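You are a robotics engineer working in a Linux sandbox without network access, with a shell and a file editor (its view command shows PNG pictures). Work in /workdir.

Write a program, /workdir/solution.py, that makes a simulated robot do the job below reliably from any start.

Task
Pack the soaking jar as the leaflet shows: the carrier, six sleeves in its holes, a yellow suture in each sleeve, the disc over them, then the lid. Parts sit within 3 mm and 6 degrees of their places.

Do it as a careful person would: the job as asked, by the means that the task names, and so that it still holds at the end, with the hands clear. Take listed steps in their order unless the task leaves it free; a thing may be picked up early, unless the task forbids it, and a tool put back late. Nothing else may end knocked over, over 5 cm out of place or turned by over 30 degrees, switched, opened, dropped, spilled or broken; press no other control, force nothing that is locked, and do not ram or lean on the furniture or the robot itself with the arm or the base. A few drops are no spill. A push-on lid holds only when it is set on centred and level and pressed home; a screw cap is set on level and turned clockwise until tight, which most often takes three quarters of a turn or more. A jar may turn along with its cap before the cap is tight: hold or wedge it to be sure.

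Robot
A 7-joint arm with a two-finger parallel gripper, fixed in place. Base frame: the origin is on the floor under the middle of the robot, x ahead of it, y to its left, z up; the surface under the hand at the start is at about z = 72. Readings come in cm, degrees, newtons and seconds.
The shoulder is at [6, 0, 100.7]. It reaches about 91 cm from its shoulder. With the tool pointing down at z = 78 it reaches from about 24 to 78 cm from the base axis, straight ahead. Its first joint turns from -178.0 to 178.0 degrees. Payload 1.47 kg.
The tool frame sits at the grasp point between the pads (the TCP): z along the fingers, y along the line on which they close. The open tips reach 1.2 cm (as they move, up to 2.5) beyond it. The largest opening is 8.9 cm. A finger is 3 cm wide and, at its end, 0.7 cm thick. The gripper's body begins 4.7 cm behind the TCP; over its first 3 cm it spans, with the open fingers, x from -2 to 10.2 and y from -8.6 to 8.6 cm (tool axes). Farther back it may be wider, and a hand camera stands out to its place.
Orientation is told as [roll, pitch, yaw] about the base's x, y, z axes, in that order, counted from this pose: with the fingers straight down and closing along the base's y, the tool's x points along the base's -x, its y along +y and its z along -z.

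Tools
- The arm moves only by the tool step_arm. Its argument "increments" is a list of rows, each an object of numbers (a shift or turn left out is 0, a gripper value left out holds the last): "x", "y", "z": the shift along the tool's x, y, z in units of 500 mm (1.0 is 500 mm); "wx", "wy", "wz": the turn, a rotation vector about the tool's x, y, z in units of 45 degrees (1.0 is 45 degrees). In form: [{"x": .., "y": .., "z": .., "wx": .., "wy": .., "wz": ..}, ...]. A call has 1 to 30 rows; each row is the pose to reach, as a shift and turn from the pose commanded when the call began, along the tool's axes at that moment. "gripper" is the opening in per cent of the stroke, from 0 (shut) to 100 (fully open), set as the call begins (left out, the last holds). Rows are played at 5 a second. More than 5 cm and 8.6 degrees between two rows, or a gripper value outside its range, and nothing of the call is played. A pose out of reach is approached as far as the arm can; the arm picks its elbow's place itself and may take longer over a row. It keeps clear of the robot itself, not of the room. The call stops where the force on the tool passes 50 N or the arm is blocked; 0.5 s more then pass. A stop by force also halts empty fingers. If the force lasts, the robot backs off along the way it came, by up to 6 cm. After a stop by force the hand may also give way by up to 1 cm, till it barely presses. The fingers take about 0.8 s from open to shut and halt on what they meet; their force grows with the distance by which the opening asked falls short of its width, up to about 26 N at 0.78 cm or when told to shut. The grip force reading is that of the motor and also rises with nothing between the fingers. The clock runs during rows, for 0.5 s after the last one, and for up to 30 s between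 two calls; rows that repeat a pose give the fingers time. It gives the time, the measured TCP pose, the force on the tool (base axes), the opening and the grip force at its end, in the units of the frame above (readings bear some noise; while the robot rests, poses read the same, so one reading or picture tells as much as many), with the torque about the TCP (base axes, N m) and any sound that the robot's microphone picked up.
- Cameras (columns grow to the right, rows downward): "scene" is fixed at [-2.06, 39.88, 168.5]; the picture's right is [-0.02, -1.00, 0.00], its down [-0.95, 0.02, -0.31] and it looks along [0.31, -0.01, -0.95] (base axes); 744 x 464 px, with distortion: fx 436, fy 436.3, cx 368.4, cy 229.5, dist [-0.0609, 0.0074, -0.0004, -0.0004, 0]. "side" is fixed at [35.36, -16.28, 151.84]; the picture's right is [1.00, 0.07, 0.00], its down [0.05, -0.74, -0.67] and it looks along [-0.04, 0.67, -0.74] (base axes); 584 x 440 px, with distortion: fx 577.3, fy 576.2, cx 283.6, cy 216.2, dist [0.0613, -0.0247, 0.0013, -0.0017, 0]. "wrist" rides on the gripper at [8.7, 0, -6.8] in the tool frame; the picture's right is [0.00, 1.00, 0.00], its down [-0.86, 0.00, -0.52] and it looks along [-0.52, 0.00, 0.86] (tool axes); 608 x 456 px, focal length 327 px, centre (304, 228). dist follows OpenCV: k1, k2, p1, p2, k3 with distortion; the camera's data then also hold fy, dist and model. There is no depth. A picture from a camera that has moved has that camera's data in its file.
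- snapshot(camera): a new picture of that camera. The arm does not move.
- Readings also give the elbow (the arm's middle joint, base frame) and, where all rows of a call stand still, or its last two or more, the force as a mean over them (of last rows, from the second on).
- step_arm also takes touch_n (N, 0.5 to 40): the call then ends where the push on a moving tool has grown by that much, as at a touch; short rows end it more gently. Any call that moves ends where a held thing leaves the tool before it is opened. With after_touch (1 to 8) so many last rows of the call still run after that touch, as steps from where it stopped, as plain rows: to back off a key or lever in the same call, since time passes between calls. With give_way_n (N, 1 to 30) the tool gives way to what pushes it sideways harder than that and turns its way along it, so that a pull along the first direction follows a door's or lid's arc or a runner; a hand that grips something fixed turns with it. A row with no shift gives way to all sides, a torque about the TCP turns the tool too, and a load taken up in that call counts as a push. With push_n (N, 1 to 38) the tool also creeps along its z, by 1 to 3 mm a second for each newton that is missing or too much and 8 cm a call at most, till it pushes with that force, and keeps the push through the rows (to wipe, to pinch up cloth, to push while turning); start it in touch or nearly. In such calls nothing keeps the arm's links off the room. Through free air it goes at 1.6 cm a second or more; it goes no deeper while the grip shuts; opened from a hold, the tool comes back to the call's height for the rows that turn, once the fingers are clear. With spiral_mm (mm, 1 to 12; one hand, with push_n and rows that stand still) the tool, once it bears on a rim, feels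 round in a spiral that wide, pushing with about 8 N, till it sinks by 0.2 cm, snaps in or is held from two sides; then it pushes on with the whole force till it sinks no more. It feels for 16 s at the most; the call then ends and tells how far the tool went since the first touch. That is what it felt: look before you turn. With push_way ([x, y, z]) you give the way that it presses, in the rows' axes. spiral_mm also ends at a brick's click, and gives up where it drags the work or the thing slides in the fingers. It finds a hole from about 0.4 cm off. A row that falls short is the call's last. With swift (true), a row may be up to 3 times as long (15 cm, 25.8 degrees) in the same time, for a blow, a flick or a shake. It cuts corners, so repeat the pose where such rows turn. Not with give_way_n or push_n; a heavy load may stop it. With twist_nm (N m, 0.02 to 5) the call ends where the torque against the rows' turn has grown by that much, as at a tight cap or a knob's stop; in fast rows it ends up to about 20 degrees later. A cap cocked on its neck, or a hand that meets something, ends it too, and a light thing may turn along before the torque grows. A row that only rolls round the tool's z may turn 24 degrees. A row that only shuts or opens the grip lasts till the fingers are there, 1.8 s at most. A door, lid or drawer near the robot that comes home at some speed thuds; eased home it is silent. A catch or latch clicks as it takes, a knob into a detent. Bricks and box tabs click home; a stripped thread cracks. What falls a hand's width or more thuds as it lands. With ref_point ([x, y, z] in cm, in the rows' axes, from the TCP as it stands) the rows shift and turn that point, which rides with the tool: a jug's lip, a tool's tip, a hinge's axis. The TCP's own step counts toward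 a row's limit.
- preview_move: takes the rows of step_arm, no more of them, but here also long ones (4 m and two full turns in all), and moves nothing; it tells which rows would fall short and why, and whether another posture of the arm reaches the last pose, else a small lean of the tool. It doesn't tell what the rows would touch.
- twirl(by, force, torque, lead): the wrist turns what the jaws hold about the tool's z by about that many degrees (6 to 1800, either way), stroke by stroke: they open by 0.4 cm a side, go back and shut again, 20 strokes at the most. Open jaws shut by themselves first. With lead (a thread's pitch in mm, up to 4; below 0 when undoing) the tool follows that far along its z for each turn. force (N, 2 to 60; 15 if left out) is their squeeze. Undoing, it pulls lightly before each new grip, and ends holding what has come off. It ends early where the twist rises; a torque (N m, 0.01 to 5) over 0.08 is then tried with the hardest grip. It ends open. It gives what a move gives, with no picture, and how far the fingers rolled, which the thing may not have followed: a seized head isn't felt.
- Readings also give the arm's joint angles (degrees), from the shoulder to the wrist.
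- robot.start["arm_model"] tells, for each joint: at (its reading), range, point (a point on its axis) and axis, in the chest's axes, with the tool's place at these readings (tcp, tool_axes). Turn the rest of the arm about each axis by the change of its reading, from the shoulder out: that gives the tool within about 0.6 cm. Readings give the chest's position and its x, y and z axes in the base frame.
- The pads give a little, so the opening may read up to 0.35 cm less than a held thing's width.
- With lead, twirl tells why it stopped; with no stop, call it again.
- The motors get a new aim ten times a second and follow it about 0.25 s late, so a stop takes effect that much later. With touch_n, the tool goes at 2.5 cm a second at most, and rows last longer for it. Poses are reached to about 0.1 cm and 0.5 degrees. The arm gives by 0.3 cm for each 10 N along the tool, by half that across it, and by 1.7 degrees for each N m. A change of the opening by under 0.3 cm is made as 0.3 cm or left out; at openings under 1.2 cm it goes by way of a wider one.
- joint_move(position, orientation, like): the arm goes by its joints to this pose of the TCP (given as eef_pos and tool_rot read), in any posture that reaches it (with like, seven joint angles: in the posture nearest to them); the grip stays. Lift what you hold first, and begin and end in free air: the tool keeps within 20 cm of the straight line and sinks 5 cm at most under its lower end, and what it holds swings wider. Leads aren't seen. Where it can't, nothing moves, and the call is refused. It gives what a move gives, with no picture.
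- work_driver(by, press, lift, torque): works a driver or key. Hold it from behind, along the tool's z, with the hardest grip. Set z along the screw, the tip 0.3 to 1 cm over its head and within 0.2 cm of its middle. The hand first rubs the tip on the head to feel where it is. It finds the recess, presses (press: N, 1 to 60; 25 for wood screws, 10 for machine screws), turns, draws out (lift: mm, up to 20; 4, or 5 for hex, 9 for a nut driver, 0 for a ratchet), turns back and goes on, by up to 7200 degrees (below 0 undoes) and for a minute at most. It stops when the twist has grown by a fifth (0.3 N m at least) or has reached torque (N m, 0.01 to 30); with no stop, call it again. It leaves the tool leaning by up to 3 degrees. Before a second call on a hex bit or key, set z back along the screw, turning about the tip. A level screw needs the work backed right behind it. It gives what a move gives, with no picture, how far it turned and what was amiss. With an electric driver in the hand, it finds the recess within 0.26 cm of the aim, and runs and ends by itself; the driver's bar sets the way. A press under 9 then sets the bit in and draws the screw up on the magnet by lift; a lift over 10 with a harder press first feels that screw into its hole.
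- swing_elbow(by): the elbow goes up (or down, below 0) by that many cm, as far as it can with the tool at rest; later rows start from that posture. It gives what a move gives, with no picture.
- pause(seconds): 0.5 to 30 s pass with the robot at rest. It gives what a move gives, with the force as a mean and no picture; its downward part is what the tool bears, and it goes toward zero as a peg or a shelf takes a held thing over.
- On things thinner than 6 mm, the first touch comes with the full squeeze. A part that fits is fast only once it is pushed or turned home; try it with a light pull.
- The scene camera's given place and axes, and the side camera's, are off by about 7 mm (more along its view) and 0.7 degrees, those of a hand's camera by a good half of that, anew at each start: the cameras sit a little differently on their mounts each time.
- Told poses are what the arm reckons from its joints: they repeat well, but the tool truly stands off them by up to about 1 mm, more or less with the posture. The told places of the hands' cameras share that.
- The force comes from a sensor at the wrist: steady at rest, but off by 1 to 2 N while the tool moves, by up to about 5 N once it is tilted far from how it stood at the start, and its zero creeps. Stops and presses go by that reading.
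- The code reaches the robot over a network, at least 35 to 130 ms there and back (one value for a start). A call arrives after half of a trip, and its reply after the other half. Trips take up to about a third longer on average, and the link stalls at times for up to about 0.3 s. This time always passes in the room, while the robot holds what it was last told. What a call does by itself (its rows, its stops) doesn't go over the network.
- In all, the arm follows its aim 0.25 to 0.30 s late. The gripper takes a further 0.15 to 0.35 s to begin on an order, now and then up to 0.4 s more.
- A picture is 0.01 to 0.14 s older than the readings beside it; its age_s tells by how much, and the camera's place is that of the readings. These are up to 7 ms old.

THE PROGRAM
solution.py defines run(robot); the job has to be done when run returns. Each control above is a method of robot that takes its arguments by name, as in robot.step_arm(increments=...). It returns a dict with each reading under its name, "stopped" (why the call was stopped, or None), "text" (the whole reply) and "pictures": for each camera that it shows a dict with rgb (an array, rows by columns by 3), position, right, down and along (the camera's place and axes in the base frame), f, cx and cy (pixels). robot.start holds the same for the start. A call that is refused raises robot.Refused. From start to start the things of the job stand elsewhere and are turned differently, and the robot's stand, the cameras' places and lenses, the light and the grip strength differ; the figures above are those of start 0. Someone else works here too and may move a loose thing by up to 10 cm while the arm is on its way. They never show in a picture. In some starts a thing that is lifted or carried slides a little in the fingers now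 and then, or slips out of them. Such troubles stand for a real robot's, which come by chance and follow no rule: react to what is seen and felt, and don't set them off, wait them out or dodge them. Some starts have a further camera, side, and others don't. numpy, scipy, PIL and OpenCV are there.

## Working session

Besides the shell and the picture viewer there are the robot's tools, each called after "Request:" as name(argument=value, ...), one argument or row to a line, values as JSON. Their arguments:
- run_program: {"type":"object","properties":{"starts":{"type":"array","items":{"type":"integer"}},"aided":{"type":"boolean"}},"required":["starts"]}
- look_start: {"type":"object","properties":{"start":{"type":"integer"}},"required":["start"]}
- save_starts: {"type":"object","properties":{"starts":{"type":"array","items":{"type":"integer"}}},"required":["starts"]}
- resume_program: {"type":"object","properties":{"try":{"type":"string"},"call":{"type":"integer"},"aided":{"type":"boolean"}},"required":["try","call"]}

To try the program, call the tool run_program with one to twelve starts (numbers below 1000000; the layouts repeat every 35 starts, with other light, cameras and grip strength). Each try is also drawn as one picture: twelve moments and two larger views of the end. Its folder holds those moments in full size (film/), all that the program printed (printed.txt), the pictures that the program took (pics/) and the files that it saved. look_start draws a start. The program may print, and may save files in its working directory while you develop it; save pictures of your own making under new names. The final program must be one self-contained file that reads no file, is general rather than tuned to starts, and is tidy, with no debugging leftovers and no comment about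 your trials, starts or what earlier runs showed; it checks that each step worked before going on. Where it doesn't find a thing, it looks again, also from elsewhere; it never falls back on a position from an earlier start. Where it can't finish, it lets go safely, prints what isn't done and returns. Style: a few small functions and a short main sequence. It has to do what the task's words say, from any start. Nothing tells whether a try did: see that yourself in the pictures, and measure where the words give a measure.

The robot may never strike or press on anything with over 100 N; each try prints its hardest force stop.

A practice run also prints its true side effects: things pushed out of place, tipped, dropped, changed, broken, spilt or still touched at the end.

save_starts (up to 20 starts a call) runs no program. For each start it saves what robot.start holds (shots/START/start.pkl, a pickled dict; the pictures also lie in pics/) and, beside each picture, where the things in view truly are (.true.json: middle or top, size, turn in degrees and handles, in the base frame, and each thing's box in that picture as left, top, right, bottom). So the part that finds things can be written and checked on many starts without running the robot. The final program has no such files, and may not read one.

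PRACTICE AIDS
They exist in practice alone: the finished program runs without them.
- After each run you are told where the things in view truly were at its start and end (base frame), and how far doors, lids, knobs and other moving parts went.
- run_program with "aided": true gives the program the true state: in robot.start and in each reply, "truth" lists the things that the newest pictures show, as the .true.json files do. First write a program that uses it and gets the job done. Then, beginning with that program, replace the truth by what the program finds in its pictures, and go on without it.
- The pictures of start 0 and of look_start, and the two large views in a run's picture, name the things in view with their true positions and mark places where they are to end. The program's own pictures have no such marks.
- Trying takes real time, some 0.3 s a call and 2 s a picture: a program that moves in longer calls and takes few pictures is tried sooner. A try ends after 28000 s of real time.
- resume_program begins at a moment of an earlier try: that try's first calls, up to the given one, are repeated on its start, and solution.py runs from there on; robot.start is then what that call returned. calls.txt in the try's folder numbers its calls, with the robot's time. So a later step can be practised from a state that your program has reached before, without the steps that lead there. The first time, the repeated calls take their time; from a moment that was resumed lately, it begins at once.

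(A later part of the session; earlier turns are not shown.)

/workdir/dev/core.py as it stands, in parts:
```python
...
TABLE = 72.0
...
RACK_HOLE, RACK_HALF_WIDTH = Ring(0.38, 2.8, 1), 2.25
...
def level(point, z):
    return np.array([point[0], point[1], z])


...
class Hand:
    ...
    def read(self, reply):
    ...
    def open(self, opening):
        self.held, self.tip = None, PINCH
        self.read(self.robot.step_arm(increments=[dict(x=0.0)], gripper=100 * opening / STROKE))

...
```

```bash
cd /workdir; sed -n 330,900p dev/core.py
```

```text
    @property
    def at(self):
        return self.tcp + self.axes @ self.tip

    def row(self, point, heading, lean):
        axes = attitude(heading, lean)
        shift = (point - axes @ self.tip - self.tcp) @ self.axes / 50
        turn = Rot.from_matrix(self.axes.T @ axes).as_rotvec(degrees=True) / 45
        return dict(zip(('x', 'y', 'z', 'wx', 'wy', 'wz'), map(float, np.r_[shift, turn])))

    def move(self, point, heading, lean, step=3.5, **options):
        """Goes there in a straight line; returns why it was stopped, if it was."""
        for _ in range(3):
            start, end = np.r_[self.at, self.heading, self.lean], np.r_[point, unwind(heading, point), lean]
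            count = 1 + int(max(np.linalg.norm(point - self.at) / step, np.linalg.norm((end - start)[3:]) / 7))
            rows = [self.row(pose[:3], *pose[3:]) for pose in np.linspace(start, end, count + 1)[1:29]]
            stopped = self.read(self.robot.step_arm(increments=rows + rows[-1:] * 2, **options))
            if stopped or len(rows) == count:
                return stopped

    def travel(self, point, heading, lean):
        """Goes to a pose through free air, and sees to it that the arm is not twisted there."""
        for attempt in range(3):
            if attempt or abs(self.twist) > 45:
                self.straighten(unwind(heading, point) - bearing(point))
            self.move(point, heading, lean)
            arrived = np.linalg.norm(self.at - point) < 1 and self.axes[:, 2] @ attitude(heading, lean)[:, 2] > 0.998
            if arrived and (attempt or abs(self.twist) < 70):
                return
            trace('EVENT travel', arrived, self.twist, self.at - point)
        raise Trouble('the arm cannot reach far enough')

    def settle(self, point, heading, lean, **options):
        """Like move, but corrects what is left."""
        for _ in range(3):
            stopped = self.move(point, heading, lean, **options)
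            if stopped or apart(self.at, point) < 0.05:
                return stopped

    def rise(self, height):
        if height > self.at[2] + 0.3:
            self.move(level(self.at, height), self.heading, self.lean, step=2)

    def straighten(self, side):
        """Brings the elbow back over the line from shoulder to hand, from which it drifts."""
        self.rise(TABLE + 20)
        toward, turn = bearing(self.at), np.copysign(70, side)
        axes = attitude(toward + turn, self.lean)
        position = level(SHOULDER + 56 * unit(toward), TABLE + 21) - axes @ self.tip
        angles = Rot.from_matrix(axes @ DOWN).as_euler('xyz', degrees=True)
        was = self.twist
        with suppress(self.robot.Refused):
            self.read(self.robot.joint_move(position=position.tolist(), orientation=angles.tolist(),
                                            like=[toward, 20, 0, 100, 0, 60, -turn]))
        trace('EVENT straighten' if abs(self.twist) > 25 else 'straighten', was, self.twist)

    def open(self, opening):
        self.held, self.tip = None, PINCH
        self.read(self.robot.step_arm(increments=[dict(x=0.0)], gripper=100 * opening / STROKE))

    def grasp(self, part, foot):
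        """Shuts the fingers; tells whether the part is between them."""
        self.open(0)
        trace('gripped', part.name, self.opening)
        if abs(self.opening - part.width) > 0.35:
            self.open(part.width + 1.2)
            return False
        self.held, self.tip = part, (foot - self.tcp) @ self.axes * [1, 0, 1]
        self.upright = self.lean
        return True

    def touch_down(self, spot):
        """Comes down at a spot until it touches the table or something low."""
        if not self.settle(level(spot, TABLE + 3.5), self.heading, self.lean, touch_n=6):
            self.move(level(spot, TABLE - 1), self.heading, self.lean, step=0.2, touch_n=2.5)
        trace('touch', self.at - level(spot, TABLE), _ST['rep']['ft_force'], self.heading - bearing(self.at), self.lean)

    def look(self):
        view = View(self.robot.snapshot(camera='wrist')['pictures']['wrist'], self.mount)
        end = 2.6 - 1.3 * (self.opening / STROKE) ** 2
        for side in (1, -1):
            finger = np.array([[x, side * (self.opening / 2 + y), z] for x in (-1.6, 1.6)
                               for y, z in ((0, end), (0.9, end), (0, -3), (2.5, -3))])
            view.hide(self.tcp + finger @ self.axes.T)
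        if self.held:
            self.measure_held(view)
        return view

    def measure_held(self, view):
        """Finds the foot of the held part, as it may have slid in the fingers, and hides the part in the view."""
        part, axes = self.held, attitude(self.heading, self.upright)
        view = view.turned(axes @ self.axes.T, self.at)
        if part in PINS:
            ahead = foot_offset(view, self.at, self.heading) if part is SLEEVE and self.upright < 32 else 0
            shift = ahead * unit(self.heading)
            trace('held', part.name, ahead, self.opening)
        else:
            seen = view.search(part.held, self.at, 0.7, free_height=True)[0]
            shift = (seen.place - self.at) * (seen.clarity > part.held.least)
            trace('held', part.name, seen, (seen.place - self.at) @ attitude(self.heading, 0), self.opening)
        view.hide(np.vstack([outline(part, self.at), self.at]))
        size = np.linalg.norm(shift[:2])
        trust = size ** 2 / (size ** 2 + 0.15 ** 2) if size < 1.2 else 0
        if size > 0.35: trace('EVENT slid', part.name, shift @ attitude(self.heading, 0))
        self.tip = self.tip + trust * shift @ axes
        if part in PINS:
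            self.upright -= np.degrees(trust * ahead / part.grip)


# ---------------------------------------------------------------- the job

class Bench:
    """What is known of the things on the table, and the steps of the job."""

    def __init__(self, robot):
        self.hand = Hand(robot)
        scene = robot.start['pictures']['scene']
        origin, along = np.array(scene['position']), np.array(scene['along'])
        self.middle = bearing(origin + along * (TABLE - origin[2]) / along[2])
        self.known = {part: [] for part in PARTS}    # sightings of what stands on the table
        self.vessel, self.jar = JAR, None            # how the jar looks now, and where it was last seen
        self.vacant = {}                             # the holes that still lack a sleeve, a suture
        self.homes = {part: [] for part in PARTS}    # where parts were taken from

    def obstacles(self, but):
        """Points on all things, but the one at that place."""
        return np.vstack([outline(part, seen.place) for part, sightings in self.known.items()
                          for seen in sightings if apart(seen.place, but) > 1.5] + [level(SHOULDER, TABLE)])

    def safe_height(self):
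        return TABLE + (9.5 if self.hand.held is CARRIER else 12.8)

    # ------------------------------------------------------------ looking

    def sweep(self, bearings, turn):
        """Pictures of the table from high up."""
        self.hand.rise(TABLE + 20)
        for toward in self.middle + np.array(bearings):
            with suppress(Trouble):
                self.hand.travel(level(SHOULDER + 57 * unit(toward), TABLE + 26), toward + turn, 31)
            yield self.hand.look()

    def note(self, part, sightings):
        """Keeps those sightings that are clear and do not lie inside another thing."""
        for seen in sorted(sightings, key=lambda seen: -seen.clarity):
            room = lambda other: part.body[0][0] + other.body[0][0] + (1.2 if other is part else -0.5)
            free = all(apart(seen.place, known.place) > room(other) for other in self.known for known in self.known[other])
            if seen.clarity > part.far.least and free and len(self.known[part]) < (8 if part in PINS else 1):
                self.known[part].append(seen)

    def survey(self, parts, sweep):
        """Notes where these parts seem to stand."""
        views = list(self.sweep(*sweep))
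        for part in parts:
            self.known[part] = []
            self.note(part, [seen for view in views
                             for seen in view.search(part.far, level(view.origin, TABLE + part.rest), 32, 9 if part in PINS else 3)])
            trace('survey', part.name, np.array([seen.clarity for seen in self.known[part]]))

    def locate(self, parts):
        """Surveys the table, further round while a part is missing."""
        for sweep in SWEEPS:
            self.survey(parts, sweep)
            parts = [part for part in parts if not self.known[part]]
            if not parts:
                return
        raise Trouble('cannot find the ' + parts[0].name)

    def candidates(self, part):
        """Places where such a part may stand: those known, then those of new surveys. One passed over is forgotten."""
        for sweep in (None,) + SWEEPS:
            if sweep:
                self.survey([part], sweep)
            while self.known[part]:
                yield self.known[part][0].place
                del self.known[part][0]

    def view(self, target, heading, lean=20, angle=20):
        """A close picture of a place, from just above all that stands on the table."""
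        hand, top = self.hand, self.safe_height()
        hand.rise(top)
        for turn in np.linspace(unwind(heading, target) - bearing(target), 0, 15):
            axes = attitude(bearing(target) + turn, lean)
            hang = axes @ (hand.tip - PINCH)
            pinch = viewpoint(target, axes, top - hang[2], angle)
            if posture(pinch, axes)[0] > 3:
                break
        hand.travel(pinch + hang, bearing(target) + turn, lean)
        return hand.look()

    def calibrate(self):
        """Measures how the camera sits on the hand, from pictures of the carrier from all sides."""
        for _ in range(3):
            self.locate([CARRIER])
            seen, shots = self.known[CARRIER][0], []
            for turn, lean, angle in ((135, 6, 36), (90, 36, 36), (50, 10, 12), (-50, 10, 36), (-90, 25, 12), (-135, 6, 25)):
                view = self.view(seen.place + 3 * UP, bearing(seen.place) + turn, lean, angle)
                seen = max((view.search(CARRIER.near, level(seen.place, TABLE + height), 12, 2, free_height=True)[0]
                            for height in (0, -1.2, 1.2)), key=lambda seen: seen.clarity)
                trace('calibrate', seen)
                if seen.clarity < CARRIER.near.least:
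                    break
                shots.append((view, seen))
            else:
                mount, miss = fit_mount(self.hand.mount, shots)
                trace('mount', mount, miss)
                if miss < 0.6:
                    self.hand.mount = mount
                    return
        raise Trouble('cannot calibrate the camera')

    def find_jar(self, *pose):
        """Looks at the jar from close by, searching for it if it has been moved."""
        for place in self.candidates(self.vessel):
            view = self.view(level(place, TABLE + 4), *pose)
            seen = view.search(self.vessel.near, place, 1.5, 3)[0]
            trace('jar', seen, seen.place - place, np.array([view.shows(r, seen.place, seen.yaw) for r in self.vessel.near.rings + self.vessel.near.hints]))
            if seen.clarity > self.vessel.near.least:
                self.known[self.vessel], self.jar = [seen], level(seen.place, TABLE)
                return view
            trace('EVENT jar gone')
        raise Trouble('cannot find the jar')

    def see_holes(self, view):
        """Notes which holes are dark, so lack a sleeve, and which show no yellow."""
        carrier, self.vacant = self.known[self.vessel][0], {SLEEVE: [], SUTURE: []}
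        for angle in carrier.yaw + np.arange(0, 360, 60):
            hole = hole_place(carrier, angle)
            if view.patch('grey', hole + 3.1 * UP, 0.08, 0.16, 0.22).mean() < 0.42 * np.median(view.patch('grey', hole + 3.4 * UP, 0.9)):
                self.vacant[SLEEVE].append(angle)
            if np.percentile(view.patch('yellow', hole + 6.3 * UP, 0.08, 0.16, 0.22), 75) < 6:
                self.vacant[SUTURE].append(angle)

    # ------------------------------------------------------------ handling

    def aim(self, pinch, lean, opening, obstacles, top, turns=range(-140, 141, 5)):
        """The heading with most room to work at a place, and a mark for it."""
        obstacles = np.vstack([obstacles[apart(obstacles, pinch) < 16 + abs(lean) / 8], level(pinch, 0)])

        def mark(turn):
            axes = attitude(bearing(pinch) + turn, lean)
            reach, ease = np.min([posture(pose, axes) for pose in (pinch, level(pinch, top))], 0)
            room = clearance(pinch, axes, opening, obstacles)
            return min(0.5, room, reach - 0.5, 0.2 + reach / 10, 0.25 + ease / 4) - abs(turn) / 1500

        best, turn = max((mark(turn), turn) for turn in turns)
        return best, bearing(pinch) + turn

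    def aim_put(self, part, goal, lean):
        return self.aim(goal + part.grip * UP, lean, part.width + 0.6, self.obstacles(goal), self.safe_height() + part.grip)

    def plan(self, part, place):
        """The heading to take a part with, and the lean for its whole carry."""
        plans, obstacles, goal = [], self.obstacles(place), self.goal(part)
        for lean in range(15, 43, 3):
            mark, heading = self.aim(place + part.grip * UP, lean, part.width + 1.2, obstacles, self.safe_height() + part.grip)
            plans.append((min(mark, self.aim_put(part, goal, lean)[0]) - abs(lean - 21) / 120, heading, lean))
        trace('plan', np.array(max(plans)))
        return max(plans)[1:]

    def goal(self, part):
        """Where the foot of the next such part is to be let go."""
        if part not in PINS:
            return level(self.jar, TABLE + part.free)
        if not self.vacant[part]:
            raise Trouble('no hole seems free for the ' + part.name)
        farthest = max(self.vacant[part], key=lambda angle: unit(angle) @ unit(self.middle))
        return level(hole_place(self.known[self.vessel][0], farthest), TABLE + part.free)

    def grip(self, part, place):
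        """Grips the part that stands at a place; tells whether it has it."""
        hand, pinch, (heading, lean) = self.hand, place + part.grip * UP, self.plan(part, place)
        hand.open(part.width + 1.2)
        hand.travel(level(pinch, hand.at[2]), heading, lean)
        stopped = hand.move(pinch + 2 * UP, heading, lean, touch_n=6) or hand.settle(pinch, heading, lean, touch_n=6)
        trace('EVENT missed' if stopped else 'at', part.name, stopped, hand.at - pinch)
        self.homes.setdefault(part, []).append(place)
        return not stopped and hand.grasp(part, place)

    def take(self, part):
        """Finds a part, looks at it closely and grips it; tells whether it has one."""
        for place in self.candidates(part):
            view = self.view(place + part.grip * UP / 2, self.plan(part, place)[0])
            seen = view.search(part.near, place, 1.2, 2)[0]
            trace('take', part.name, seen, seen.place - place)
            if seen.clarity > part.near.least:
                if part in PINS:
                    self.note(part, view.search(part.far, place, 4, 3))
                if self.grip(part, seen.place):
                    del self.known[part][0]
                    return True
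            trace('EVENT not there', part.name, seen)
        return False

    def lower(self, goal, mouth, heading, overshoot):
        """Lowers the held part's foot to the goal, feeling round if it meets an edge. Tells whether it got there."""
        hand, lean = self.hand, self.hand.upright
        hand.travel(level(goal, hand.at[2]), heading, lean)
        for radius, angle in NUDGES:
            spot = goal + radius * hand.held.play * unit(heading + angle)
            stopped = hand.settle(level(spot, mouth + 0.9), heading, lean, touch_n=4)
            trace('above', hand.held.name, stopped, hand.at - goal, goal)
            if not stopped:
                stopped = hand.move(spot - overshoot * UP, heading, lean, step=0.3, touch_n=3)
            trace('down', hand.held.name, bool(stopped), hand.at - goal, hand.opening)
            if hand.at[2] < goal[2] - 0.45:
                break
            if hand.at[2] < goal[2] + (0.25 if hand.held in PINS else 0.45):
                return True
            trace('EVENT blocked', hand.held.name, hand.at - goal)
            hand.rise(max(hand.at[2] + 0.5, mouth + 0.9))
        return False

    def put(self, part):
        """Brings the held part to its seat and lets go."""
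        hand, lean = self.hand, self.hand.upright
        for _ in range(3):
            heading = self.aim_put(part, self.goal(part), lean)[1]
            view = self.find_jar(heading, *((20, 20) if part in PINS else (lean, 11)))
            goal = self.goal(part)
            if part is LID:
                rim = view.search(RIM_LOOK, self.jar, 0.4)[0]
                trace('rim', rim, rim.place - self.jar)
                goal = level(rim.place, goal[2]) if rim.clarity > RIM_LOOK.least else goal
            heading = self.aim_put(part, goal, lean)[1]
            if self.lower(goal, TABLE + part.mouth, heading, 0 if part in PINS else 1):
                if part is LID:
                    hand.move(goal - UP, heading, lean, step=0.3, touch_n=8)
                hand.open(max(1.25, part.width + 0.6))
                return
        raise Trouble('the %s does not go in' % part.name)

    # ------------------------------------------------------------ after a slip

    def landed(self, part):
        """Where a part that has just slipped may stand. A sleeve may land upright on its rack or on the table,
        so it is looked at from two sides, which tells its height."""
        if part is not SLEEVE:
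            return [Sighting(0, home, 0) for home in self.homes[part][-1:]]
        spot, matches, found = level(self.hand.at, TABLE), [], []
        views = [self.view(spot + 6 * UP, self.hand.heading, lean) for lean in (5, 35)]
        for (first, second), height in product(permutations(views), (0, part.rest, RACK_HOLE.height)):
            for seen in first.search(part.near, spot + height * UP, 6, 5):
                again = second.refine(part.near, seen.place)
                matches.append(seen._replace(clarity=seen.clarity + again.clarity - 3 * apart(seen.place, again.place)))
        for seen in sorted(matches, key=lambda seen: -seen.clarity):
            if seen.clarity > 0.85 and all(apart(seen.place, known.place) > 1 for known in self.known[part] + found):
                found.append(seen)
        trace('landed', *found)
        return found

    def fallen(self, part):
        """Close sightings of pins that lie by the way from rack to jar, up to three of each: middle, and heading to the foot."""
        way = np.linspace(self.homes[part], [self.jar], 8)
        for view in (view for sweep in SWEEPS for view in self.sweep(*sweep)):
            for place, _ in lying_pins(view, part, view.origin, 32):
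                likely = apart(place, self.jar) > 7 and apart(way, place).min() < (13 if part is SLEEVE else 25)
                for _ in range(3 * likely):
                    rods = lying_pins(self.view(place, bearing(place) + 60), part, place, 8)
                    if not rods:
                        break
                    yield min(rods, key=lambda rod: apart(rod[0], place))

    def roll_away(self, point, row):
        """Rolls what lies at a point away from the rack, under the shut fingertips."""
        hand, hole = self.hand, row[apart(row, point).argmin()]
        away = bearing(point, hole)
        spot = hole + (RACK_HALF_WIDTH + 0.6) * unit(away)
        hand.rise(self.safe_height())
        hand.open(0)
        hand.travel(level(spot, hand.at[2]), away, 0)
        hand.touch_down(spot)
        hand.move(hand.at + 3 * unit(away) - 0.1 * UP, away, 0, step=1, touch_n=10)
        trace('raked', hand.at - spot, _ST['rep']['ft_force'])

    def take_fallen(self, part):
        """Grips a lying pin from above, where there is room and if possible by its thick part."""
        hand, top, opening = self.hand, self.safe_height(), part.width + 1
        homes = np.array([level(home, TABLE + RACK_HOLE.height) for home in self.homes[part]])
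        row = np.vstack(np.linspace(homes[0], homes, 30))
        rack = np.vstack([row + RACK_HALF_WIDTH * unit(angle) for angle in range(0, 360, 20)])
        flaws = {-2: 0, -3.7: 0.15, -0.5: 0.15, 0.6: 0.3}
        for middle, heading in self.fallen(part):
            gap = apart(row, middle).min() - RACK_HALF_WIDTH
            obstacles = np.vstack([self.obstacles(middle)] + [rack] * int(gap > 0))
            turn = np.clip(unwind(heading, middle) - bearing(middle), -168, 168)
            pinch = lambda along, aside: middle + attitude(heading, 0) @ [along, aside, 0]
            mark = lambda along, aside, lean: self.aim(pinch(along, aside), lean, opening, obstacles, top, [turn])[0] - lean / 40 - flaws[along]
            along, aside, lean = max(product(flaws, (0, 0.35, -0.35), (0, 8)), key=lambda plan: mark(*plan))
            trace('lying', middle, turn, along, aside, lean, mark(along, aside, lean), gap)
            hand.open(opening)
            hand.travel(level(pinch(along, aside), top), bearing(middle) + turn, lean)
            hand.touch_down(pinch(along, aside))
            if hand.grasp(part, level(middle, hand.at[2])):
                return True
            if 0 < gap < 2:
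                self.roll_away(middle, row)
            else:
                flaws[along] += 0.4
        return False

    def stand_up(self, part):
        """Stands a fallen pin in its rack: lays it on top, grips it anew from aslant, and tilts the hand over."""
        hand, home, slant, opening = self.hand, level(self.homes[part][0], TABLE), 47, part.width + 1.1
        hole = self.view(home + RACK_HOLE.height * UP, bearing(home) + 60).search(Look((RACK_HOLE,), 0), home, 4, 3)[0]
        trace('hole', hole)
        if hole.clarity < 0.6 or not self.take_fallen(part):
            raise Trouble('cannot find or grip the ' + part.name)
        top, seat, obstacles = hole.place + RACK_HOLE.height * UP, hole.place + UP, self.obstacles(home)
        half = part.body[-1][1] / 2
        sideways = [side * turn for side in (1, -1) for turn in range(55, 141, 5)]
        heading = self.aim(top, slant, opening, obstacles, self.safe_height(), sideways)[1]
        hand.rise(self.safe_height())
        hand.travel(level(top, hand.at[2]), heading, hand.lean)
        hand.touch_down(top)
        hand.open(part.width + 0.85)
        hand.move(top - (half - 0.9) * unit(heading) + 0.7 * UP, heading, slant, touch_n=6)
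        hand.touch_down(hand.at)
        if hand.grasp(part, top + half * unit(heading) + 0.25 * UP):
            hand.upright = hand.lean - 90
            hand.rise(self.safe_height())
            heading = self.aim(seat + 5.3 * UP, hand.upright, opening, obstacles, self.safe_height() + 5.3, sideways)[1]
            self.lower(seat, top[2], heading, 0)
            hand.open(opening)
        self.homes[part].append(hole.place + part.rest * UP)
        self.known[part] = self.landed(part)

    # ------------------------------------------------------------ the steps

    def is_packed(self, part):
        """Looks whether the part is in its seat; for sleeves and sutures, whether all six are."""
        if part in PINS:
            self.see_holes(self.find_jar(self.hand.heading))
            trace('done', part.name, len(self.vacant[part]))
            return not self.vacant[part]
        view, vessel = self.view(self.jar + 4 * UP, self.hand.heading), JAR_WITH[part]
        seen = view.search(vessel.near, self.goal(part), 1.5, 3)[0]
        rim = view.search(RIM_LOOK, self.jar, 0.4)[0]
        trace('done', part.name, seen, seen.place - self.goal(part), np.array([view.shows(r, seen.place, seen.yaw) for r in vessel.near.rings + vessel.near.hints]), rim)
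        if seen.clarity < vessel.near.least or apart(seen.place, self.jar) > 0.7:
            return False
        del self.known[self.vessel]
        self.vessel, self.known[vessel] = vessel, [seen]
        if part is CARRIER:
            self.see_holes(view)
        return True

    def centre_carrier(self):
        """The carrier has some play in the jar: shifts it to the middle."""
        hand = self.hand
        for _ in range(3):
            rim = self.find_jar(hand.heading).search(RIM_LOOK, self.jar, 0.4)[0]
            place = level(self.jar, TABLE + CARRIER.free)
            trace('centre', rim, place - rim.place)
            if apart(rim.place, place) < 0.15 or rim.clarity < RIM_LOOK.least:
                return
            trace('EVENT centre', place - rim.place)
            if self.grip(CARRIER._replace(grip=10.1), place):
                hand.settle(level(rim.place, place[2] + 0.3), hand.heading, hand.lean, touch_n=6)
                hand.move(level(rim.place, place[2] - 0.1), hand.heading, hand.lean, step=0.2, touch_n=3)
                hand.open(CARRIER.width + 1.2)

    def pack(self, part):
        for _ in range(14 if part in PINS else 5):
            try:
                if part is LID:
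                    self.centre_carrier()
                if self.take(part):
                    self.put(part)
                elif part in PINS and self.homes[part]:
                    self.stand_up(part)
                else:
                    raise Trouble('cannot find or grip the ' + part.name)
            except Slipped:
                print('The %s slipped out of the fingers.' % part.name)
                self.known[part][:0] = self.landed(part)
            if self.is_packed(part):
                return
        raise Trouble('the %s will not stay in its place' % part.name)

    def stand_clear(self):
        """Sets down what is still held where it was taken from, and lifts the hand."""
        hand = self.hand
        try:
            if hand.held:
                home = self.homes[hand.held][-1]
                hand.rise(self.safe_height())
                self.lower(home + 0.3 * UP, home[2] + 2.2, hand.heading, 0.3)
                hand.open(hand.held.width + 1.2)
        except Slipped:
            pass
        hand.rise(TABLE + 22)


def run(robot):
    bench = Bench(robot)
    steps = [CARRIER, SLEEVE, SUTURE, DISC, LID]
    try:
        bench.hand.straighten(1)
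        bench.calibrate()
        bench.locate(PARTS)
        bench.jar = bench.known[JAR][0].place
        while steps:
            bench.pack(steps[0])
            steps.pop(0)
    except (Trouble, robot.Refused) as trouble:
        print('Stopped: %s. Not done: %s.' % (trouble, ', '.join(part.name for part in steps)))
    bench.stand_clear()
```

```bash
cd /workdir; cat dev/harness.py dev/build.sh; echo ------; cat dev/x_sleeve2.py; echo ------; cat dev/x_lying.py; ls dev
```

```text
# ---- DEV HARNESS (logs only)
import pickle as _pk, sys as _sys, time as _time, traceback as _tb
np.set_printoptions(precision=2, suppress=True, linewidth=200)
_LOG, _ST = [], {}
_N = dict(carrier='suture carrier', jar='glass soaking jar', disc='hold-down disc', lid='domed lid', sleeve='needle sleeve', suture='suture hank')
def _f(a):
    if isinstance(a, Sighting): return '<%.2f %s %.1f>' % (a.clarity, a.place, a.yaw)
    if isinstance(a, (float, np.floating)): return '%.2f' % a
    return str(a)[:150]
def trace(*a):
    line = '%6.1f #%d c%d ' % (_ST.get('t', 0), len(_LOG) - 1, _ST.get('n', 0)) + ' '.join(map(_f, a))
    if _LOG: _LOG[-1]['notes'].append(a); _LOG[-1]['tag'] += ' ' + ' '.join(x for x in a[:2] if isinstance(x, str))
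    _ST['out'].write(line + '\n')
    if str(a[0]).startswith('EVENT') and not any(w in a[0] for w in ('straighten', 'blocked', 'centre')) and not (a[0] == 'EVENT travel' and a[1]): print(line)
class _Robot:
    def __init__(s, r): s.r = r; s.start = r.start; s.Refused = r.Refused
    def __getattr__(s, n):
        def call(**k):
            try: rep = getattr(s.r, n)(**k)
            except s.Refused as e: trace('refused', n, str(e)[:150], str(e)[150:300], k.get('position')); raise
            _ST['n'] = _ST.get('n', 0) + 1; _ST['t'] = rep.get('time', _ST.get('t', 0)); _ST['rep'] = rep
            if 'joint angles' in rep: _ST['j'].write('c%d %s %s %s %s %s\n' % (_ST['n'], n, rep['joint angles'], rep['elbow'], rep['eef_pos'], rep['ft_force']))
            if n == 'snapshot':
                h = _ST['hand']
                _LOG.append(dict(tag='', notes=[], pic=dict(rep['pictures'][k['camera']]), truth=rep.get('truth'), p=h.tcp, R=h.axes, w=h.opening, h=h.heading, t=h.lean, tip=h.tip, mount=h.mount, time=_ST['t']))
            elif rep.get('stopped') and 'as much as was asked' not in rep['stopped']: trace('EVENT stop', rep['stopped'][:70], rep['eef_pos'], rep['ft_force'])
            if n != 'snapshot' and 'sound' in rep['text']: trace('EVENT', [l for l in rep['text'].split('\n') if 'sound' in l])
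            return rep
        return call
_init, _run = Hand.__init__, run
def _hi(s, r): _ST['hand'] = s; _init(s, r)
Hand.__init__ = _hi
def run(robot):
    _LOG.clear(); _ST.clear(); _ST['out'] = open('out.txt', 'w', buffering=1); _ST['j'] = open('joints.txt', 'w', buffering=1); t0 = _time.time()
    try: _run(_Robot(robot))
    except Exception: print(_tb.format_exc()[-900:])
    finally:
        for l in _LOG: l['notes'] = [tuple(tuple(x) if isinstance(x, tuple) else x for x in a) for a in l['notes']]
        _pk.dump(_LOG, open('log.pkl', 'wb')); print('real %.0f s, %d pictures' % (_time.time() - t0, len(_LOG)))
cd /workdir && cat dev/core.py dev/harness.py $1 > solution.py && python3 -c "import solution"
------

def _run(robot):
    # five sleeves packed as usual, the sixth is let go again and again, in different ways
    b=Bench(robot); h=b.hand; rng=np.random.default_rng(abs(int(robot.start['eef_pos'][0]*100))+1)
    h.straighten(1); b.calibrate(); b.locate(PARTS); b.jar=b.known[JAR][0].place
    b.pack(CARRIER)
    put=b.put; n=[0]
    def state():
        T=[(t['centre'],t.get('tilt')) for t in _LOG[-1]['truth'] or [] if t['name']=='needle sleeve' and apart(np.array(t['centre']),b.jar)>6]; return T
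    def drop(part):
        if n[0] and len(b.vacant[SLEEVE])==1: print('  OK held')
        if n[0]>=6 or len(b.vacant[SLEEVE])>1 and not (n[0]==0 and len(b.vacant[SLEEVE])==4): return put(part)
        n[0]+=1; home=b.homes[SLEEVE][0]; kind=0 if n[0]==1 else rng.integers(4)
        if kind==0 and apart(h.at,b.homes[SLEEVE][-1])<1 and h.at[2]>72.3: h.rise(h.at[2]+4); h.move(h.at+rng.uniform(.2,.7)*unit(rng.uniform(0,360)),h.heading,h.lean); h.open(1.8)
        else:
            h.rise(b.safe_height()); d=b.jar-home; p=level(home+d*rng.uniform(.15,1-10/np.linalg.norm(d)),h.at[2]); h.travel(p,b.aim_put(SLEEVE,p,h.lean)[1],h.lean)
            if kind>=2:
                h.held=None; r=h.row(h.at+unit(b.middle+rng.uniform(-100,100))*5,h.heading,h.lean)
                h.read(robot.step_arm(increments=[{k:v*f for k,v in r.items()} for f in (.2,.4,.6,.8,1)],gripper=22)); h.tip=PINCH
            else: h.open(1.8)
        h.open(0) if h.at[2]>84 else None
        raise Slipped
    b.put=drop; landed=b.landed
    def l2(part):
        f=landed(part); print('dropped',state() if len(b.vacant[SLEEVE])==1 else '','found',[s.place for s in f]); return f
    b.landed=l2
    import builtins
    for i in range(2):
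        try: b.pack(SLEEVE); print('PACKED'); break
        except Trouble as e:
            print(e)
            if 'stay' not in str(e): break
------

def _run(robot):
    b=Bench(robot); h=b.hand; rng=np.random.default_rng(abs(int(robot.start['eef_pos'][0]*100)))
    h.straighten(1); b.calibrate(); b.locate(PARTS); b.jar=b.known[JAR][0].place
    goal=b.goal
    b.goal=lambda part: level(b.jar,75)
    def tojar():
        h.rise(TABLE+13); h.travel(level(b.jar,TABLE+13),b.aim_put(SUTURE,b.goal(SUTURE),h.lean)[1],h.lean); h.move(level(b.jar,TABLE+5),h.heading,h.lean); h.open(1.6)
    def topple():
        h.rise(TABLE+3.3); d=unit(b.middle+rng.uniform(-110,110)); p=b.homes[SUTURE][-1]+d*.7
        h.move(level(p,TABLE+3.3),h.heading,h.lean); h.move(level(p,TABLE+2.9),h.heading,h.lean,touch_n=3)
        h.held=None; r=h.row(h.at+8*UP+d*3,h.heading,h.lean)
        h.read(robot.step_arm(increments=[{k:v*f for k,v in r.items()} for f in (.02,.04,.1,.2,.6,1)],gripper=14)); h.tip=PINCH
    for i in range(6):
        try:
            if not b.take(SUTURE): break
            tojar() if i<5 else topple()
        except Slipped: pass
    for i in range(5):
        try:
            b.known[SUTURE]=[]
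            v=b.view(b.homes[SUTURE][-1]+3*UP,bearing(b.homes[SUTURE][-1])+60,30,40); trace('before')
            T=[(t['centre'],t.get('tilt')) for t in _LOG[-1]['truth'] or [] if t['name']=='suture hank' and apart(np.array(t['centre']),b.jar)>6]
            print('before',T)
            if T and T[0][1]<15: b.known[SUTURE]=[Sighting(1,level(T[0][0],TABLE+.6),0)]
            else:
                b.stand_up()
            if b.known[SUTURE] and b.take(SUTURE): print('OK'); topple()
        except Slipped: pass
        except Trouble as e: print(e); break
aided.py
aided2.py
base0.py
build.sh
cal0.py
cal1.py
core.py
core_v1.py
core_v2.py
core_v3.py
core_v4.py
core_v5.py
ev.py
harness.py
m.png
m2.png
meas.py
meas2.py
mont.py
mounts.pkl
obs.pkl
plan0.py
scene_a.png
seelog.py
sheet.py
side_a.png
summ.py
t1.py
t10.py
t2.py
t20.py
t21.py
t22.py
t23.py
t24.py
t25.py
t26.py
t27.py
t28.py
t29.py
t3.py
t30.py
t31.py
t4.py
t5.py
t6.py
t7.py
t8.py
t9.py
tomo.py
tops.py
vis0.py
vis1.py
wrist_a.png
x0.npy
x2.npy
x_drop.py
x_elbow.py
x_lying.py
x_rake.py
x_sleeve.py
x_sleeve2.py
yaw.pkl
```

```bash
cd /workdir; cp dev/core.py dev/core_v6.py; sed -i 's/if seen.clarity > 0.85 and all(apart/if seen.clarity > 1 and all(apart/' dev/core.py; sed -i 's/b.stand_up()/b.stand_up(SUTURE)/' dev/x_lying.py; sh dev/build.sh dev/x_sleeve2.py; grep -n "seen.clarity > 1 and" dev/core.py
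```

```text
677:            if seen.clarity > 1 and all(apart(seen.place, known.place) > 1 for known in self.known[part] + found):
```

Request:
run_program(
  starts=[11,13,25,40],
  aided=true,
)

```text
start 11: the program ran to its end; ended at 462 s after 240 calls; force stops 0; side effects: sj sheath on the floor; picture: runs/026_start11/film.png
truly, at the start (base frame, cm): suture carrier middle [34.3, 42.3, 77.5], turned 148.0 degrees; needle sleeve middle [13.6, 58.8, 75.5], turned -45.0 degrees; needle sleeve middle [15.7, 56.7, 75.5], turned -45.0 degrees; needle sleeve middle [17.8, 54.6, 75.5], turned -45.0 degrees; needle sleeve middle [19.9, 52.4, 75.5], turned -45.0 degrees; needle sleeve middle [22.0, 50.3, 75.5], turned -45.0 degrees; needle sleeve middle [24.1, 48.2, 75.5], turned -45.0 degrees; suture hank middle [41.6, 31.3, 75.7], turned -39.0 degrees; suture hank middle [43.9, 29.4, 75.7], turned -39.0 degrees; suture hank middle [46.3, 27.5, 75.7], turned -39.0 degrees; suture hank middle [48.6, 25.6, 75.7], turned -39.0 degrees; suture hank middle [50.9, 23.7, 75.7], turned -39.0 degrees; suture hank middle [53.3, 21.9, 75.7], turned -39.0 degrees; hold-down disc middle [24.2, 66.0, 72.8], turned 154.0 degrees; glass soaking jar middle [40.3, 57.9, 76.0], turned 90.0 degrees; domed lid middle [55.5, 40.8, 75.5], turned -102.0 degrees
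truly, at the end (base frame, cm): suture carrier middle [40.2, 58.0, 78.1], turned 87.0 degrees; needle sleeve middle [3.6, 33.7, 0.4], turned 135.0 degrees; needle sleeve middle [42.8, 59.3, 76.0], turned -76.0 degrees; needle sleeve middle [37.8, 59.5, 76.0], turned -19.0 degrees; needle sleeve middle [42.6, 56.4, 76.0], turned -158.0 degrees; needle sleeve middle [40.1, 55.1, 76.0], turned -69.0 degrees; needle sleeve middle [40.4, 60.9, 76.0], turned 19.0 degrees; suture hank middle [41.6, 31.3, 75.7], turned -39.0 degrees; suture hank middle [43.9, 29.4, 75.7], turned -39.0 degrees; suture hank middle [46.3, 27.5, 75.7], turned -39.0 degrees; suture hank middle [48.6, 25.6, 75.7], turned -39.0 degrees; suture hank middle [50.9, 23.7, 75.7], turned -39.0 degrees; suture hank middle [53.3, 21.9, 75.7], turned -39.0 degrees; hold-down disc middle [24.2, 66.0, 72.8], turned 154.0 degrees; glass soaking jar middle [40.3, 57.9, 76.0], turned 90.0 degrees; domed lid middle [55.5, 40.8, 75.5], turned -102.0 degrees
The sleeve slipped out of the fingers.
dropped  found [array([19.49, 52.07, 74.8 ])]
  OK held
The sleeve slipped out of the fingers.
dropped [([3.6, 33.7, 0.4], 89)] found []
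cannot find or grip the sleeve
real 534 s, 67 pictures

start 13: the program ran to its end; ended at 1350 s after 699 calls; force stops 0; side effects: none; picture: runs/026_start13/film.png
truly, at the start (base frame, cm): suture carrier middle [20.4, 52.5, 77.5], turned -176.0 degrees; needle sleeve middle [0.9, 70.8, 75.5], turned -48.0 degrees; needle sleeve middle [2.9, 68.6, 75.5], turned -48.0 degrees; needle sleeve middle [4.9, 66.4, 75.5], turned -48.0 degrees; needle sleeve middle [6.9, 64.2, 75.5], turned -48.0 degrees; needle sleeve middle [9.0, 62.0, 75.5], turned -48.0 degrees; needle sleeve middle [11.0, 59.8, 75.5], turned -48.0 degrees; suture hank middle [29.7, 45.9, 75.7], turned -35.0 degrees; suture hank middle [32.2, 44.2, 75.7], turned -35.0 degrees; suture hank middle [34.7, 42.5, 75.7], turned -35.0 degrees; suture hank middle [37.1, 40.7, 75.7], turned -35.0 degrees; suture hank middle [39.6, 39.0, 75.7], turned -35.0 degrees; suture hank middle [42.0, 37.3, 75.7], turned -35.0 degrees; hold-down disc middle [17.2, 73.1, 72.8], turned 54.0 degrees; glass soaking jar middle [28.4, 65.7, 76.0], turned 133.0 degrees; domed lid middle [51.1, 48.4, 75.5], turned 179.0 degrees
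truly, at the end (base frame, cm): suture carrier middle [28.4, 65.7, 78.1], turned 145.0 degrees; needle sleeve middle [25.8, 64.5, 76.0], turned -146.0 degrees; needle sleeve middle [31.1, 67.0, 76.0], turned -49.0 degrees; needle sleeve middle [30.9, 64.1, 76.0], turned -148.0 degrees; needle sleeve middle [28.2, 62.9, 76.0], turned 75.0 degrees; needle sleeve middle [26.0, 67.4, 76.0], turned -14.0 degrees; needle sleeve middle [28.7, 68.6, 76.0], turned 1.0 degrees; suture hank middle [29.7, 45.9, 75.7], turned -35.0 degrees; suture hank middle [32.2, 44.2, 75.7], turned -35.0 degrees; suture hank middle [34.7, 42.5, 75.7], turned -35.0 degrees; suture hank middle [37.1, 40.7, 75.7], turned -35.0 degrees; suture hank middle [39.6, 39.0, 75.7], turned -35.0 degrees; suture hank middle [42.0, 37.3, 75.7], turned -35.0 degrees; hold-down disc middle [17.2, 73.1, 72.8], turned 54.0 degrees; glass soaking jar middle [28.4, 65.7, 76.0], turned 133.0 degrees; domed lid middle [51.1, 48.4, 75.5], turned 179.0 degrees
The sleeve slipped out of the fingers.
dropped  found []
 336.6 #39 c171 EVENT travel False 83.70 [ 5.    2.14 -0.03]
dropped [([8.8, 61.9, 75.5], 0)] found [array([ 8.75, 61.94, 72.6 ])]
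  OK held
The sleeve slipped out of the fingers.
dropped [([16.1, 66.5, 72.4], 89)] found []
dropped [([10.7, 59.8, 75.5], 1)] found [array([10.71, 59.78, 72.6 ])]
  OK held
The sleeve slipped out of the fingers.
dropped [([19.9, 66.6, 72.4], 89)] found []
dropped [([10.7, 59.8, 75.5], 1)] found [array([10.62, 59.78, 72.6 ])]
  OK held
The sleeve slipped out of the fingers.
dropped [([18.9, 65.0, 72.4], 89)] found []
dropped [([8.7, 62.0, 75.5], 1)] found [array([ 8.6 , 62.03, 72.6 ])]
  OK held
The sleeve slipped out of the fingers.
dropped [([16.0, 63.6, 72.4], 89)] found []
the sleeve will not stay in its place
dropped [([10.6, 59.9, 75.5], 0)] found [array([10.6 , 59.88, 72.6 ])]
  OK held
The sleeve slipped out of the fingers.
dropped [([13.8, 64.7, 72.4], 89)] found []
dropped [([10.6, 60.0, 75.5], 0)] found [array([10.59, 59.98, 72.6 ])]
  OK held
PACKED
real 1667 s, 183 pictures

start 25: the program ran to its end; ended at 989 s after 524 calls; force stops 0; side effects: none; picture: runs/026_start25/film.png
truly, at the start (base frame, cm): suture carrier middle [24.9, 36.1, 77.5], turned 57.0 degrees; needle sleeve middle [7.4, 52.5, 75.5], turned -18.0 degrees; needle sleeve middle [10.3, 51.6, 75.5], turned -18.0 degrees; needle sleeve middle [13.1, 50.6, 75.5], turned -18.0 degrees; needle sleeve middle [16.0, 49.7, 75.5], turned -18.0 degrees; needle sleeve middle [18.8, 48.7, 75.5], turned -18.0 degrees; needle sleeve middle [21.7, 47.8, 75.5], turned -18.0 degrees; suture hank middle [34.7, 25.1, 75.7], turned -24.0 degrees; suture hank middle [37.4, 23.9, 75.7], turned -24.0 degrees; suture hank middle [40.1, 22.6, 75.7], turned -24.0 degrees; suture hank middle [42.8, 21.4, 75.7], turned -24.0 degrees; suture hank middle [45.6, 20.1, 75.7],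 turned -24.0 degrees; suture hank middle [48.3, 18.9, 75.7], turned -24.0 degrees; hold-down disc middle [23.3, 65.7, 72.8], turned -121.0 degrees; glass soaking jar middle [36.6, 49.0, 76.0], turned -117.0 degrees; domed lid middle [50.0, 31.9, 75.5], turned 48.0 degrees
truly, at the end (base frame, cm): suture carrier middle [36.6, 49.2, 78.1], turned -56.0 degrees; needle sleeve middle [33.7, 49.0, 76.0], turned 11.0 degrees; needle sleeve middle [34.9, 51.6, 76.0], turned 10.0 degrees; needle sleeve middle [38.2, 46.8, 76.0], turned 145.0 degrees; needle sleeve middle [25.1, 47.3, 72.4], turned 147.0 degrees; needle sleeve middle [37.8, 51.8, 76.0], turned -2.0 degrees; needle sleeve middle [39.5, 49.4, 76.0], turned -135.0 degrees; suture hank middle [34.7, 25.1, 75.7], turned -24.0 degrees; suture hank middle [37.4, 23.9, 75.7], turned -24.0 degrees; suture hank middle [40.1, 22.6, 75.7], turned -24.0 degrees; suture hank middle [42.8, 21.4, 75.7], turned -24.0 degrees; suture hank middle [45.6, 20.1, 75.7], turned -24.0 degrees; suture hank middle [48.3, 18.9, 75.7], turned -24.0 degrees; hold-down disc middle [23.3, 65.7, 72.8], turned -121.0 degrees; glass soaking jar middle [36.6, 49.0, 76.0], turned -117.0 degrees; domed lid middle [50.0, 31.9, 75.5], turned 48.0 degrees
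The sleeve slipped out of the fingers.
dropped  found [array([10.19, 51.52, 72.6 ])]
dropped [([21.6, 47.7, 75.5], 0)] found [array([21.57, 47.75, 72.6 ])]
  OK held
The sleeve slipped out of the fingers.
dropped [([27.6, 47.1, 72.4], 89)] found []
dropped [([18.7, 48.7, 75.5], 1)] found [array([18.6 , 48.72, 72.6 ])]
  OK held
The sleeve slipped out of the fingers.
dropped [([21.4, 49.9, 77.7], 0)] found [array([21.39, 49.87, 74.8 ])]
  OK held
The sleeve slipped out of the fingers.
dropped [([28.2, 47.2, 74.9], 0)] found [array([28.12, 47.17, 72.  ])]
  OK held
The sleeve slipped out of the fingers.
dropped [([25.1, 47.3, 72.4], 89)] found []
cannot find or grip the sleeve
real 1175 s, 129 pictures

start 40: the program ran to its end; ended at 1050 s after 546 calls; force stops 0; side effects: none; picture: runs/026_start40/film.png
truly, at the start (base frame, cm): suture carrier middle [22.5, 46.1, 77.5], turned -93.0 degrees; needle sleeve middle [1.9, 61.9, 75.5], turned -29.0 degrees; needle sleeve middle [4.5, 60.4, 75.5], turned -29.0 degrees; needle sleeve middle [7.1, 58.9, 75.5], turned -29.0 degrees; needle sleeve middle [9.7, 57.5, 75.5], turned -29.0 degrees; needle sleeve middle [12.3, 56.0, 75.5], turned -29.0 degrees; needle sleeve middle [14.9, 54.5, 75.5], turned -29.0 degrees; suture hank middle [28.3, 36.8, 75.7], turned -41.0 degrees; suture hank middle [30.6, 34.9, 75.7], turned -41.0 degrees; suture hank middle [32.9, 32.9, 75.7], turned -41.0 degrees; suture hank middle [35.1, 30.9, 75.7], turned -41.0 degrees; suture hank middle [37.4, 29.0, 75.7], turned -41.0 degrees; suture hank middle [39.7, 27.0, 75.7], turned -41.0 degrees; hold-down disc middle [18.4, 74.8, 72.8], turned -10.0 degrees; glass soaking jar middle [32.5, 57.8, 76.0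], turned -39.0 degrees; domed lid middle [44.8, 43.4, 75.5], turned -119.0 degrees
truly, at the end (base frame, cm): suture carrier middle [32.5, 58.0, 78.1], turned -17.0 degrees; needle sleeve middle [31.9, 60.8, 76.0], turned -78.0 degrees; needle sleeve middle [34.6, 60.0, 76.0], turned -37.0 degrees; needle sleeve middle [29.8, 58.9, 76.0], turned -13.0 degrees; needle sleeve middle [30.4, 56.0, 76.0], turned -51.0 degrees; needle sleeve middle [33.2, 55.2, 76.0], turned 142.0 degrees; needle sleeve middle [35.3, 57.1, 76.0], turned -61.0 degrees; suture hank middle [28.3, 36.8, 75.7], turned -41.0 degrees; suture hank middle [30.6, 34.9, 75.7], turned -41.0 degrees; suture hank middle [32.9, 32.9, 75.7], turned -41.0 degrees; suture hank middle [35.1, 30.9, 75.7], turned -41.0 degrees; suture hank middle [37.4, 29.0, 75.7], turned -41.0 degrees; suture hank middle [39.7, 27.0, 75.7], turned -41.0 degrees; hold-down disc middle [18.4, 74.8, 72.8], turned -10.0 degrees; glass soaking jar middle [32.5, 57.8, 76.0], turned -39.0 degrees; domed lid middle [44.8, 43.4, 75.5], turned -119.0 degrees
The sleeve slipped out of the fingers.
dropped  found []
 339.8 #39 c172 EVENT travel False 95.70 [7.96 2.61 0.02]
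dropped [([7.1, 59.0, 75.5], 0)] found [array([ 7.1 , 59.08, 72.6 ])]
  OK held
The sleeve slipped out of the fingers.
dropped [([18.1, 60.1, 74.9], 0)] found [array([18.06, 60.11, 72.  ])]
  OK held
The sleeve slipped out of the fingers.
dropped [([16.9, 63.2, 72.4], 89)] found []
dropped [([1.8, 62.0, 75.5], 0)] found [array([ 1.85, 62.11, 72.6 ])]
  OK held
The sleeve slipped out of the fingers.
dropped [([12.1, 62.2, 72.4], 89)] found []
dropped [([7.0, 59.1, 75.5], 0)] found [array([ 7.01, 59.14, 72.6 ])]
  OK held
The sleeve slipped out of the fingers.
dropped [([10.9, 66.9, 72.4], 89)] found []
dropped [([7.0, 59.1, 75.5], 0)] found [array([ 7.05, 59.14, 72.6 ])]
the sleeve will not stay in its place
  OK held
The sleeve slipped out of the fingers.
dropped [([7.6, 58.8, 77.7], 3)] found [array([ 7.67, 58.94, 74.8 ])]
  OK held
PACKED
real 1273 s, 143 pictures
```

```bash
cd /workdir; tail -n 30 runs/026_start25/out.txt | cut -c1-220; ls runs/026_start25/pics | tail -n 20; cat dev/ev.py
```

```text
 881.3 #115 c467 rod (array([24.96, 47.31, 72.  ]), np.float64(60.38650671449411)) 6.03 0.90 0.10 1281
 881.3 #115 c467 lying [24.96 47.31 72.  ] -7.78 -0.50 -0.35 8 -0.28 -1.83
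 891.8 #115 c471 touch [0.04 0.02 2.93] [-0.3, -0.2, -0.4] -8.30 8.40
 893.2 #115 c472 gripped sleeve 0.00
 902.8 #116 c476 straighten 62.50 -5.80
 908.0 #118 c480 rod (array([25.13, 47.31, 72.  ]), np.float64(60.7873769782117)) 6.12 0.96 0.06 1414
 912.9 #119 c482 rod (array([24.95, 47.33, 72.  ]), np.float64(60.13033524596084)) 6.03 0.89 0.11 1275
 912.9 #119 c482 lying [24.95 47.33 72.  ] -8.05 -2 0 0 -0.31 -1.86
 924.9 #119 c487 touch [-0.01 -0.07  2.85] [-0.2, -0.2, 0.0] -8.39 0.50
 926.0 #119 c488 gripped sleeve 0.00
 932.6 #120 c492 rod (array([24.95, 47.32, 72.  ]), np.float64(60.148692011839636)) 6.01 0.89 0.11 1277
 932.6 #120 c492 lying [24.95 47.32 72.  ] -8.03 0.60 -0.35 8 -0.42 -1.84
 944.2 #120 c496 touch [ 0.06 -0.02  1.95] [-0.3, -0.2, -0.2] -8.40 7.90
 945.6 #120 c497 gripped sleeve 0.00
 952.1 #121 c501 rod (array([24.96, 47.33, 72.  ]), np.float64(60.22283378613976)) 6.02 0.92 0.11 1297
 952.1 #121 c501 lying [24.96 47.33 72.  ] -7.94 -3.70 0 0 -0.46 -1.85
 965.2 #121 c507 touch [-0.06  0.04  2.85] [-0.3, -0.1, -0.1] -8.87 -0.20
 966.4 #121 c508 gripped sleeve 0.00
 971.4 #122 c511 rod (array([62.67, 58.87, 72.  ]), np.float64(-45.95227436704965)) 6.87 0.89 0.46 840
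 973.9 #123 c513 rod (array([57.26, 43.6 , 72.  ]), np.float64(-47.98506902598768)) 5.35 1.20 0.25 1078
 975.4 #123 c514 straighten -52.90 -23.00
 981.3 #125 c518 rod (array([60.09,  5.78, 72.  ]), np.float64(-134.38328369084158)) 6.32 1.00 -0.39 797
 983.8 #126 c520 rod (array([49.96, 51.05, 72.  ]), np.float64(-44.91499590416579)) 5.43 1.15 0.46 956
 983.8 #126 c520 rod (array([57.11, 50.45, 72.  ]), np.float64(-123.8342041669202)) 5.36 0.83 -0.02 952
 983.8 #126 c520 rod (array([64.21, 42.58, 72.  ]), np.float64(34.24627391675244)) 6.54 1.15 0.18 1491
 983.8 #126 c520 rod (array([65.29, 41.91, 72.  ]), np.float64(-146.15652143140952)) 5.58 1.06 -0.08 873
 983.8 #126 c520 rod (array([65.96, 53.18, 72.  ]), np.float64(-47.55827960244385)) 6.44 1.13 0.50 919
 986.3 #127 c522 rod (array([31.73, 45.34, 72.  ]), np.float64(120.47900325283233)) 5.57 1.05 -0.24 852
 986.3 #127 c522 rod (array([50.75, 50.41, 72.  ]), np.float64(-42.581281700991276)) 5.03 1.04 0.32 904
 988.8 #128 c524 rod (array([45.1 , 32.11, 72.  ]), np.float64(-90.01680051630181)) 5.22 0.60 -0.02 688
532_wrist.json
532_wrist.png
543_wrist.json
543_wrist.png
552_wrist.json
552_wrist.png
562_wrist.json
562_wrist.png
565_wrist.json
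565_wrist.png
568_wrist.json
568_wrist.png
570_wrist.json
570_wrist.png
572_wrist.json
572_wrist.png
574_wrist.json
574_wrist.png
576_wrist.json
576_wrist.png
import sys,pickle,glob,re; sys.path.insert(0,'dev')
from core import *
np.set_printoptions(precision=2,suppress=True,linewidth=200)
N=dict(carrier='suture carrier',jar='glass soaking jar',disc='hold-down disc',lid='domed lid',sleeve='needle sleeve',suture='suture hank')
HALF=dict(carrier=5.5,jar=4,disc=.8,lid=3.5,sleeve=2.9,suture=3.1)
M=pickle.load(open('dev/mounts.pkl','rb'))
class FakeRobot:
    def __init__(s,l): s.l=l
    def snapshot(s,camera): return dict(pictures=dict(wrist=s.l['pic']))
def view(l):
    h=Hand.__new__(Hand); h.robot=FakeRobot(l); h.mount=l['mount']; h.opening=l['w']; h.tcp=l['p']; h.axes=l['R']; h.tip=PINCH; h.held=None; return h.look()
def logs(pat,tag=''):
    for d in sorted(glob.glob('runs/'+pat)):
        if d=='runs/008_start15' or not glob.glob(d+'/log.pkl'): continue
        L=pickle.load(open(d+'/log.pkl','rb'))
        for i,l in enumerate(L):
            l['id']='%s#%d'%(d[5:].replace('start',''),i); l['all']=L; l['i']=i
            if d in M: l['mount']=M[d]
            if re.search(tag,l['tag']): yield l
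def tr(l,n): return [t for t in l['truth'] or [] if t['name']==N[n]]
def foot(t,n): return np.array(t['centre'])-HALF[n]*UP
```

View /workdir/runs/026_start25/pics/543_wrist.png

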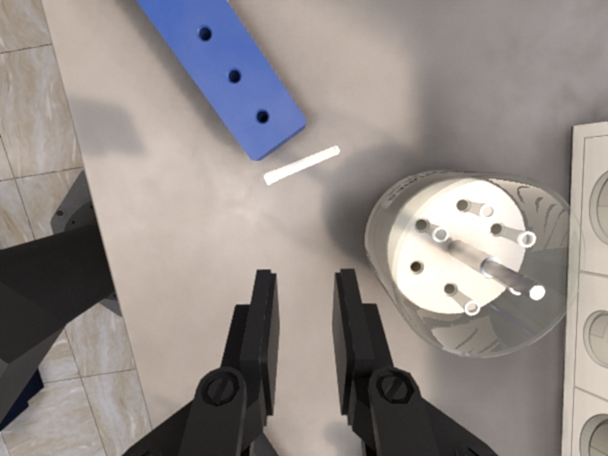

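```bash
cd /workdir; python3 - <<'E'
s=open('dev/core.py').read()
a="""        homes = np.array([level(home, TABLE + RACK_HOLE.height) for home in self.homes[part]])
"""
b="""        homes = [level(home, TABLE + RACK_HOLE.height) for home in self.homes[part] if abs(home[2] - TABLE - part.rest) < 0.3]
"""
assert a in s
s=s.replace(a,b)
open('dev/core.py','w').write(s)
E
sh dev/build.sh dev/x_lying.py
```

```text
(no output)
```

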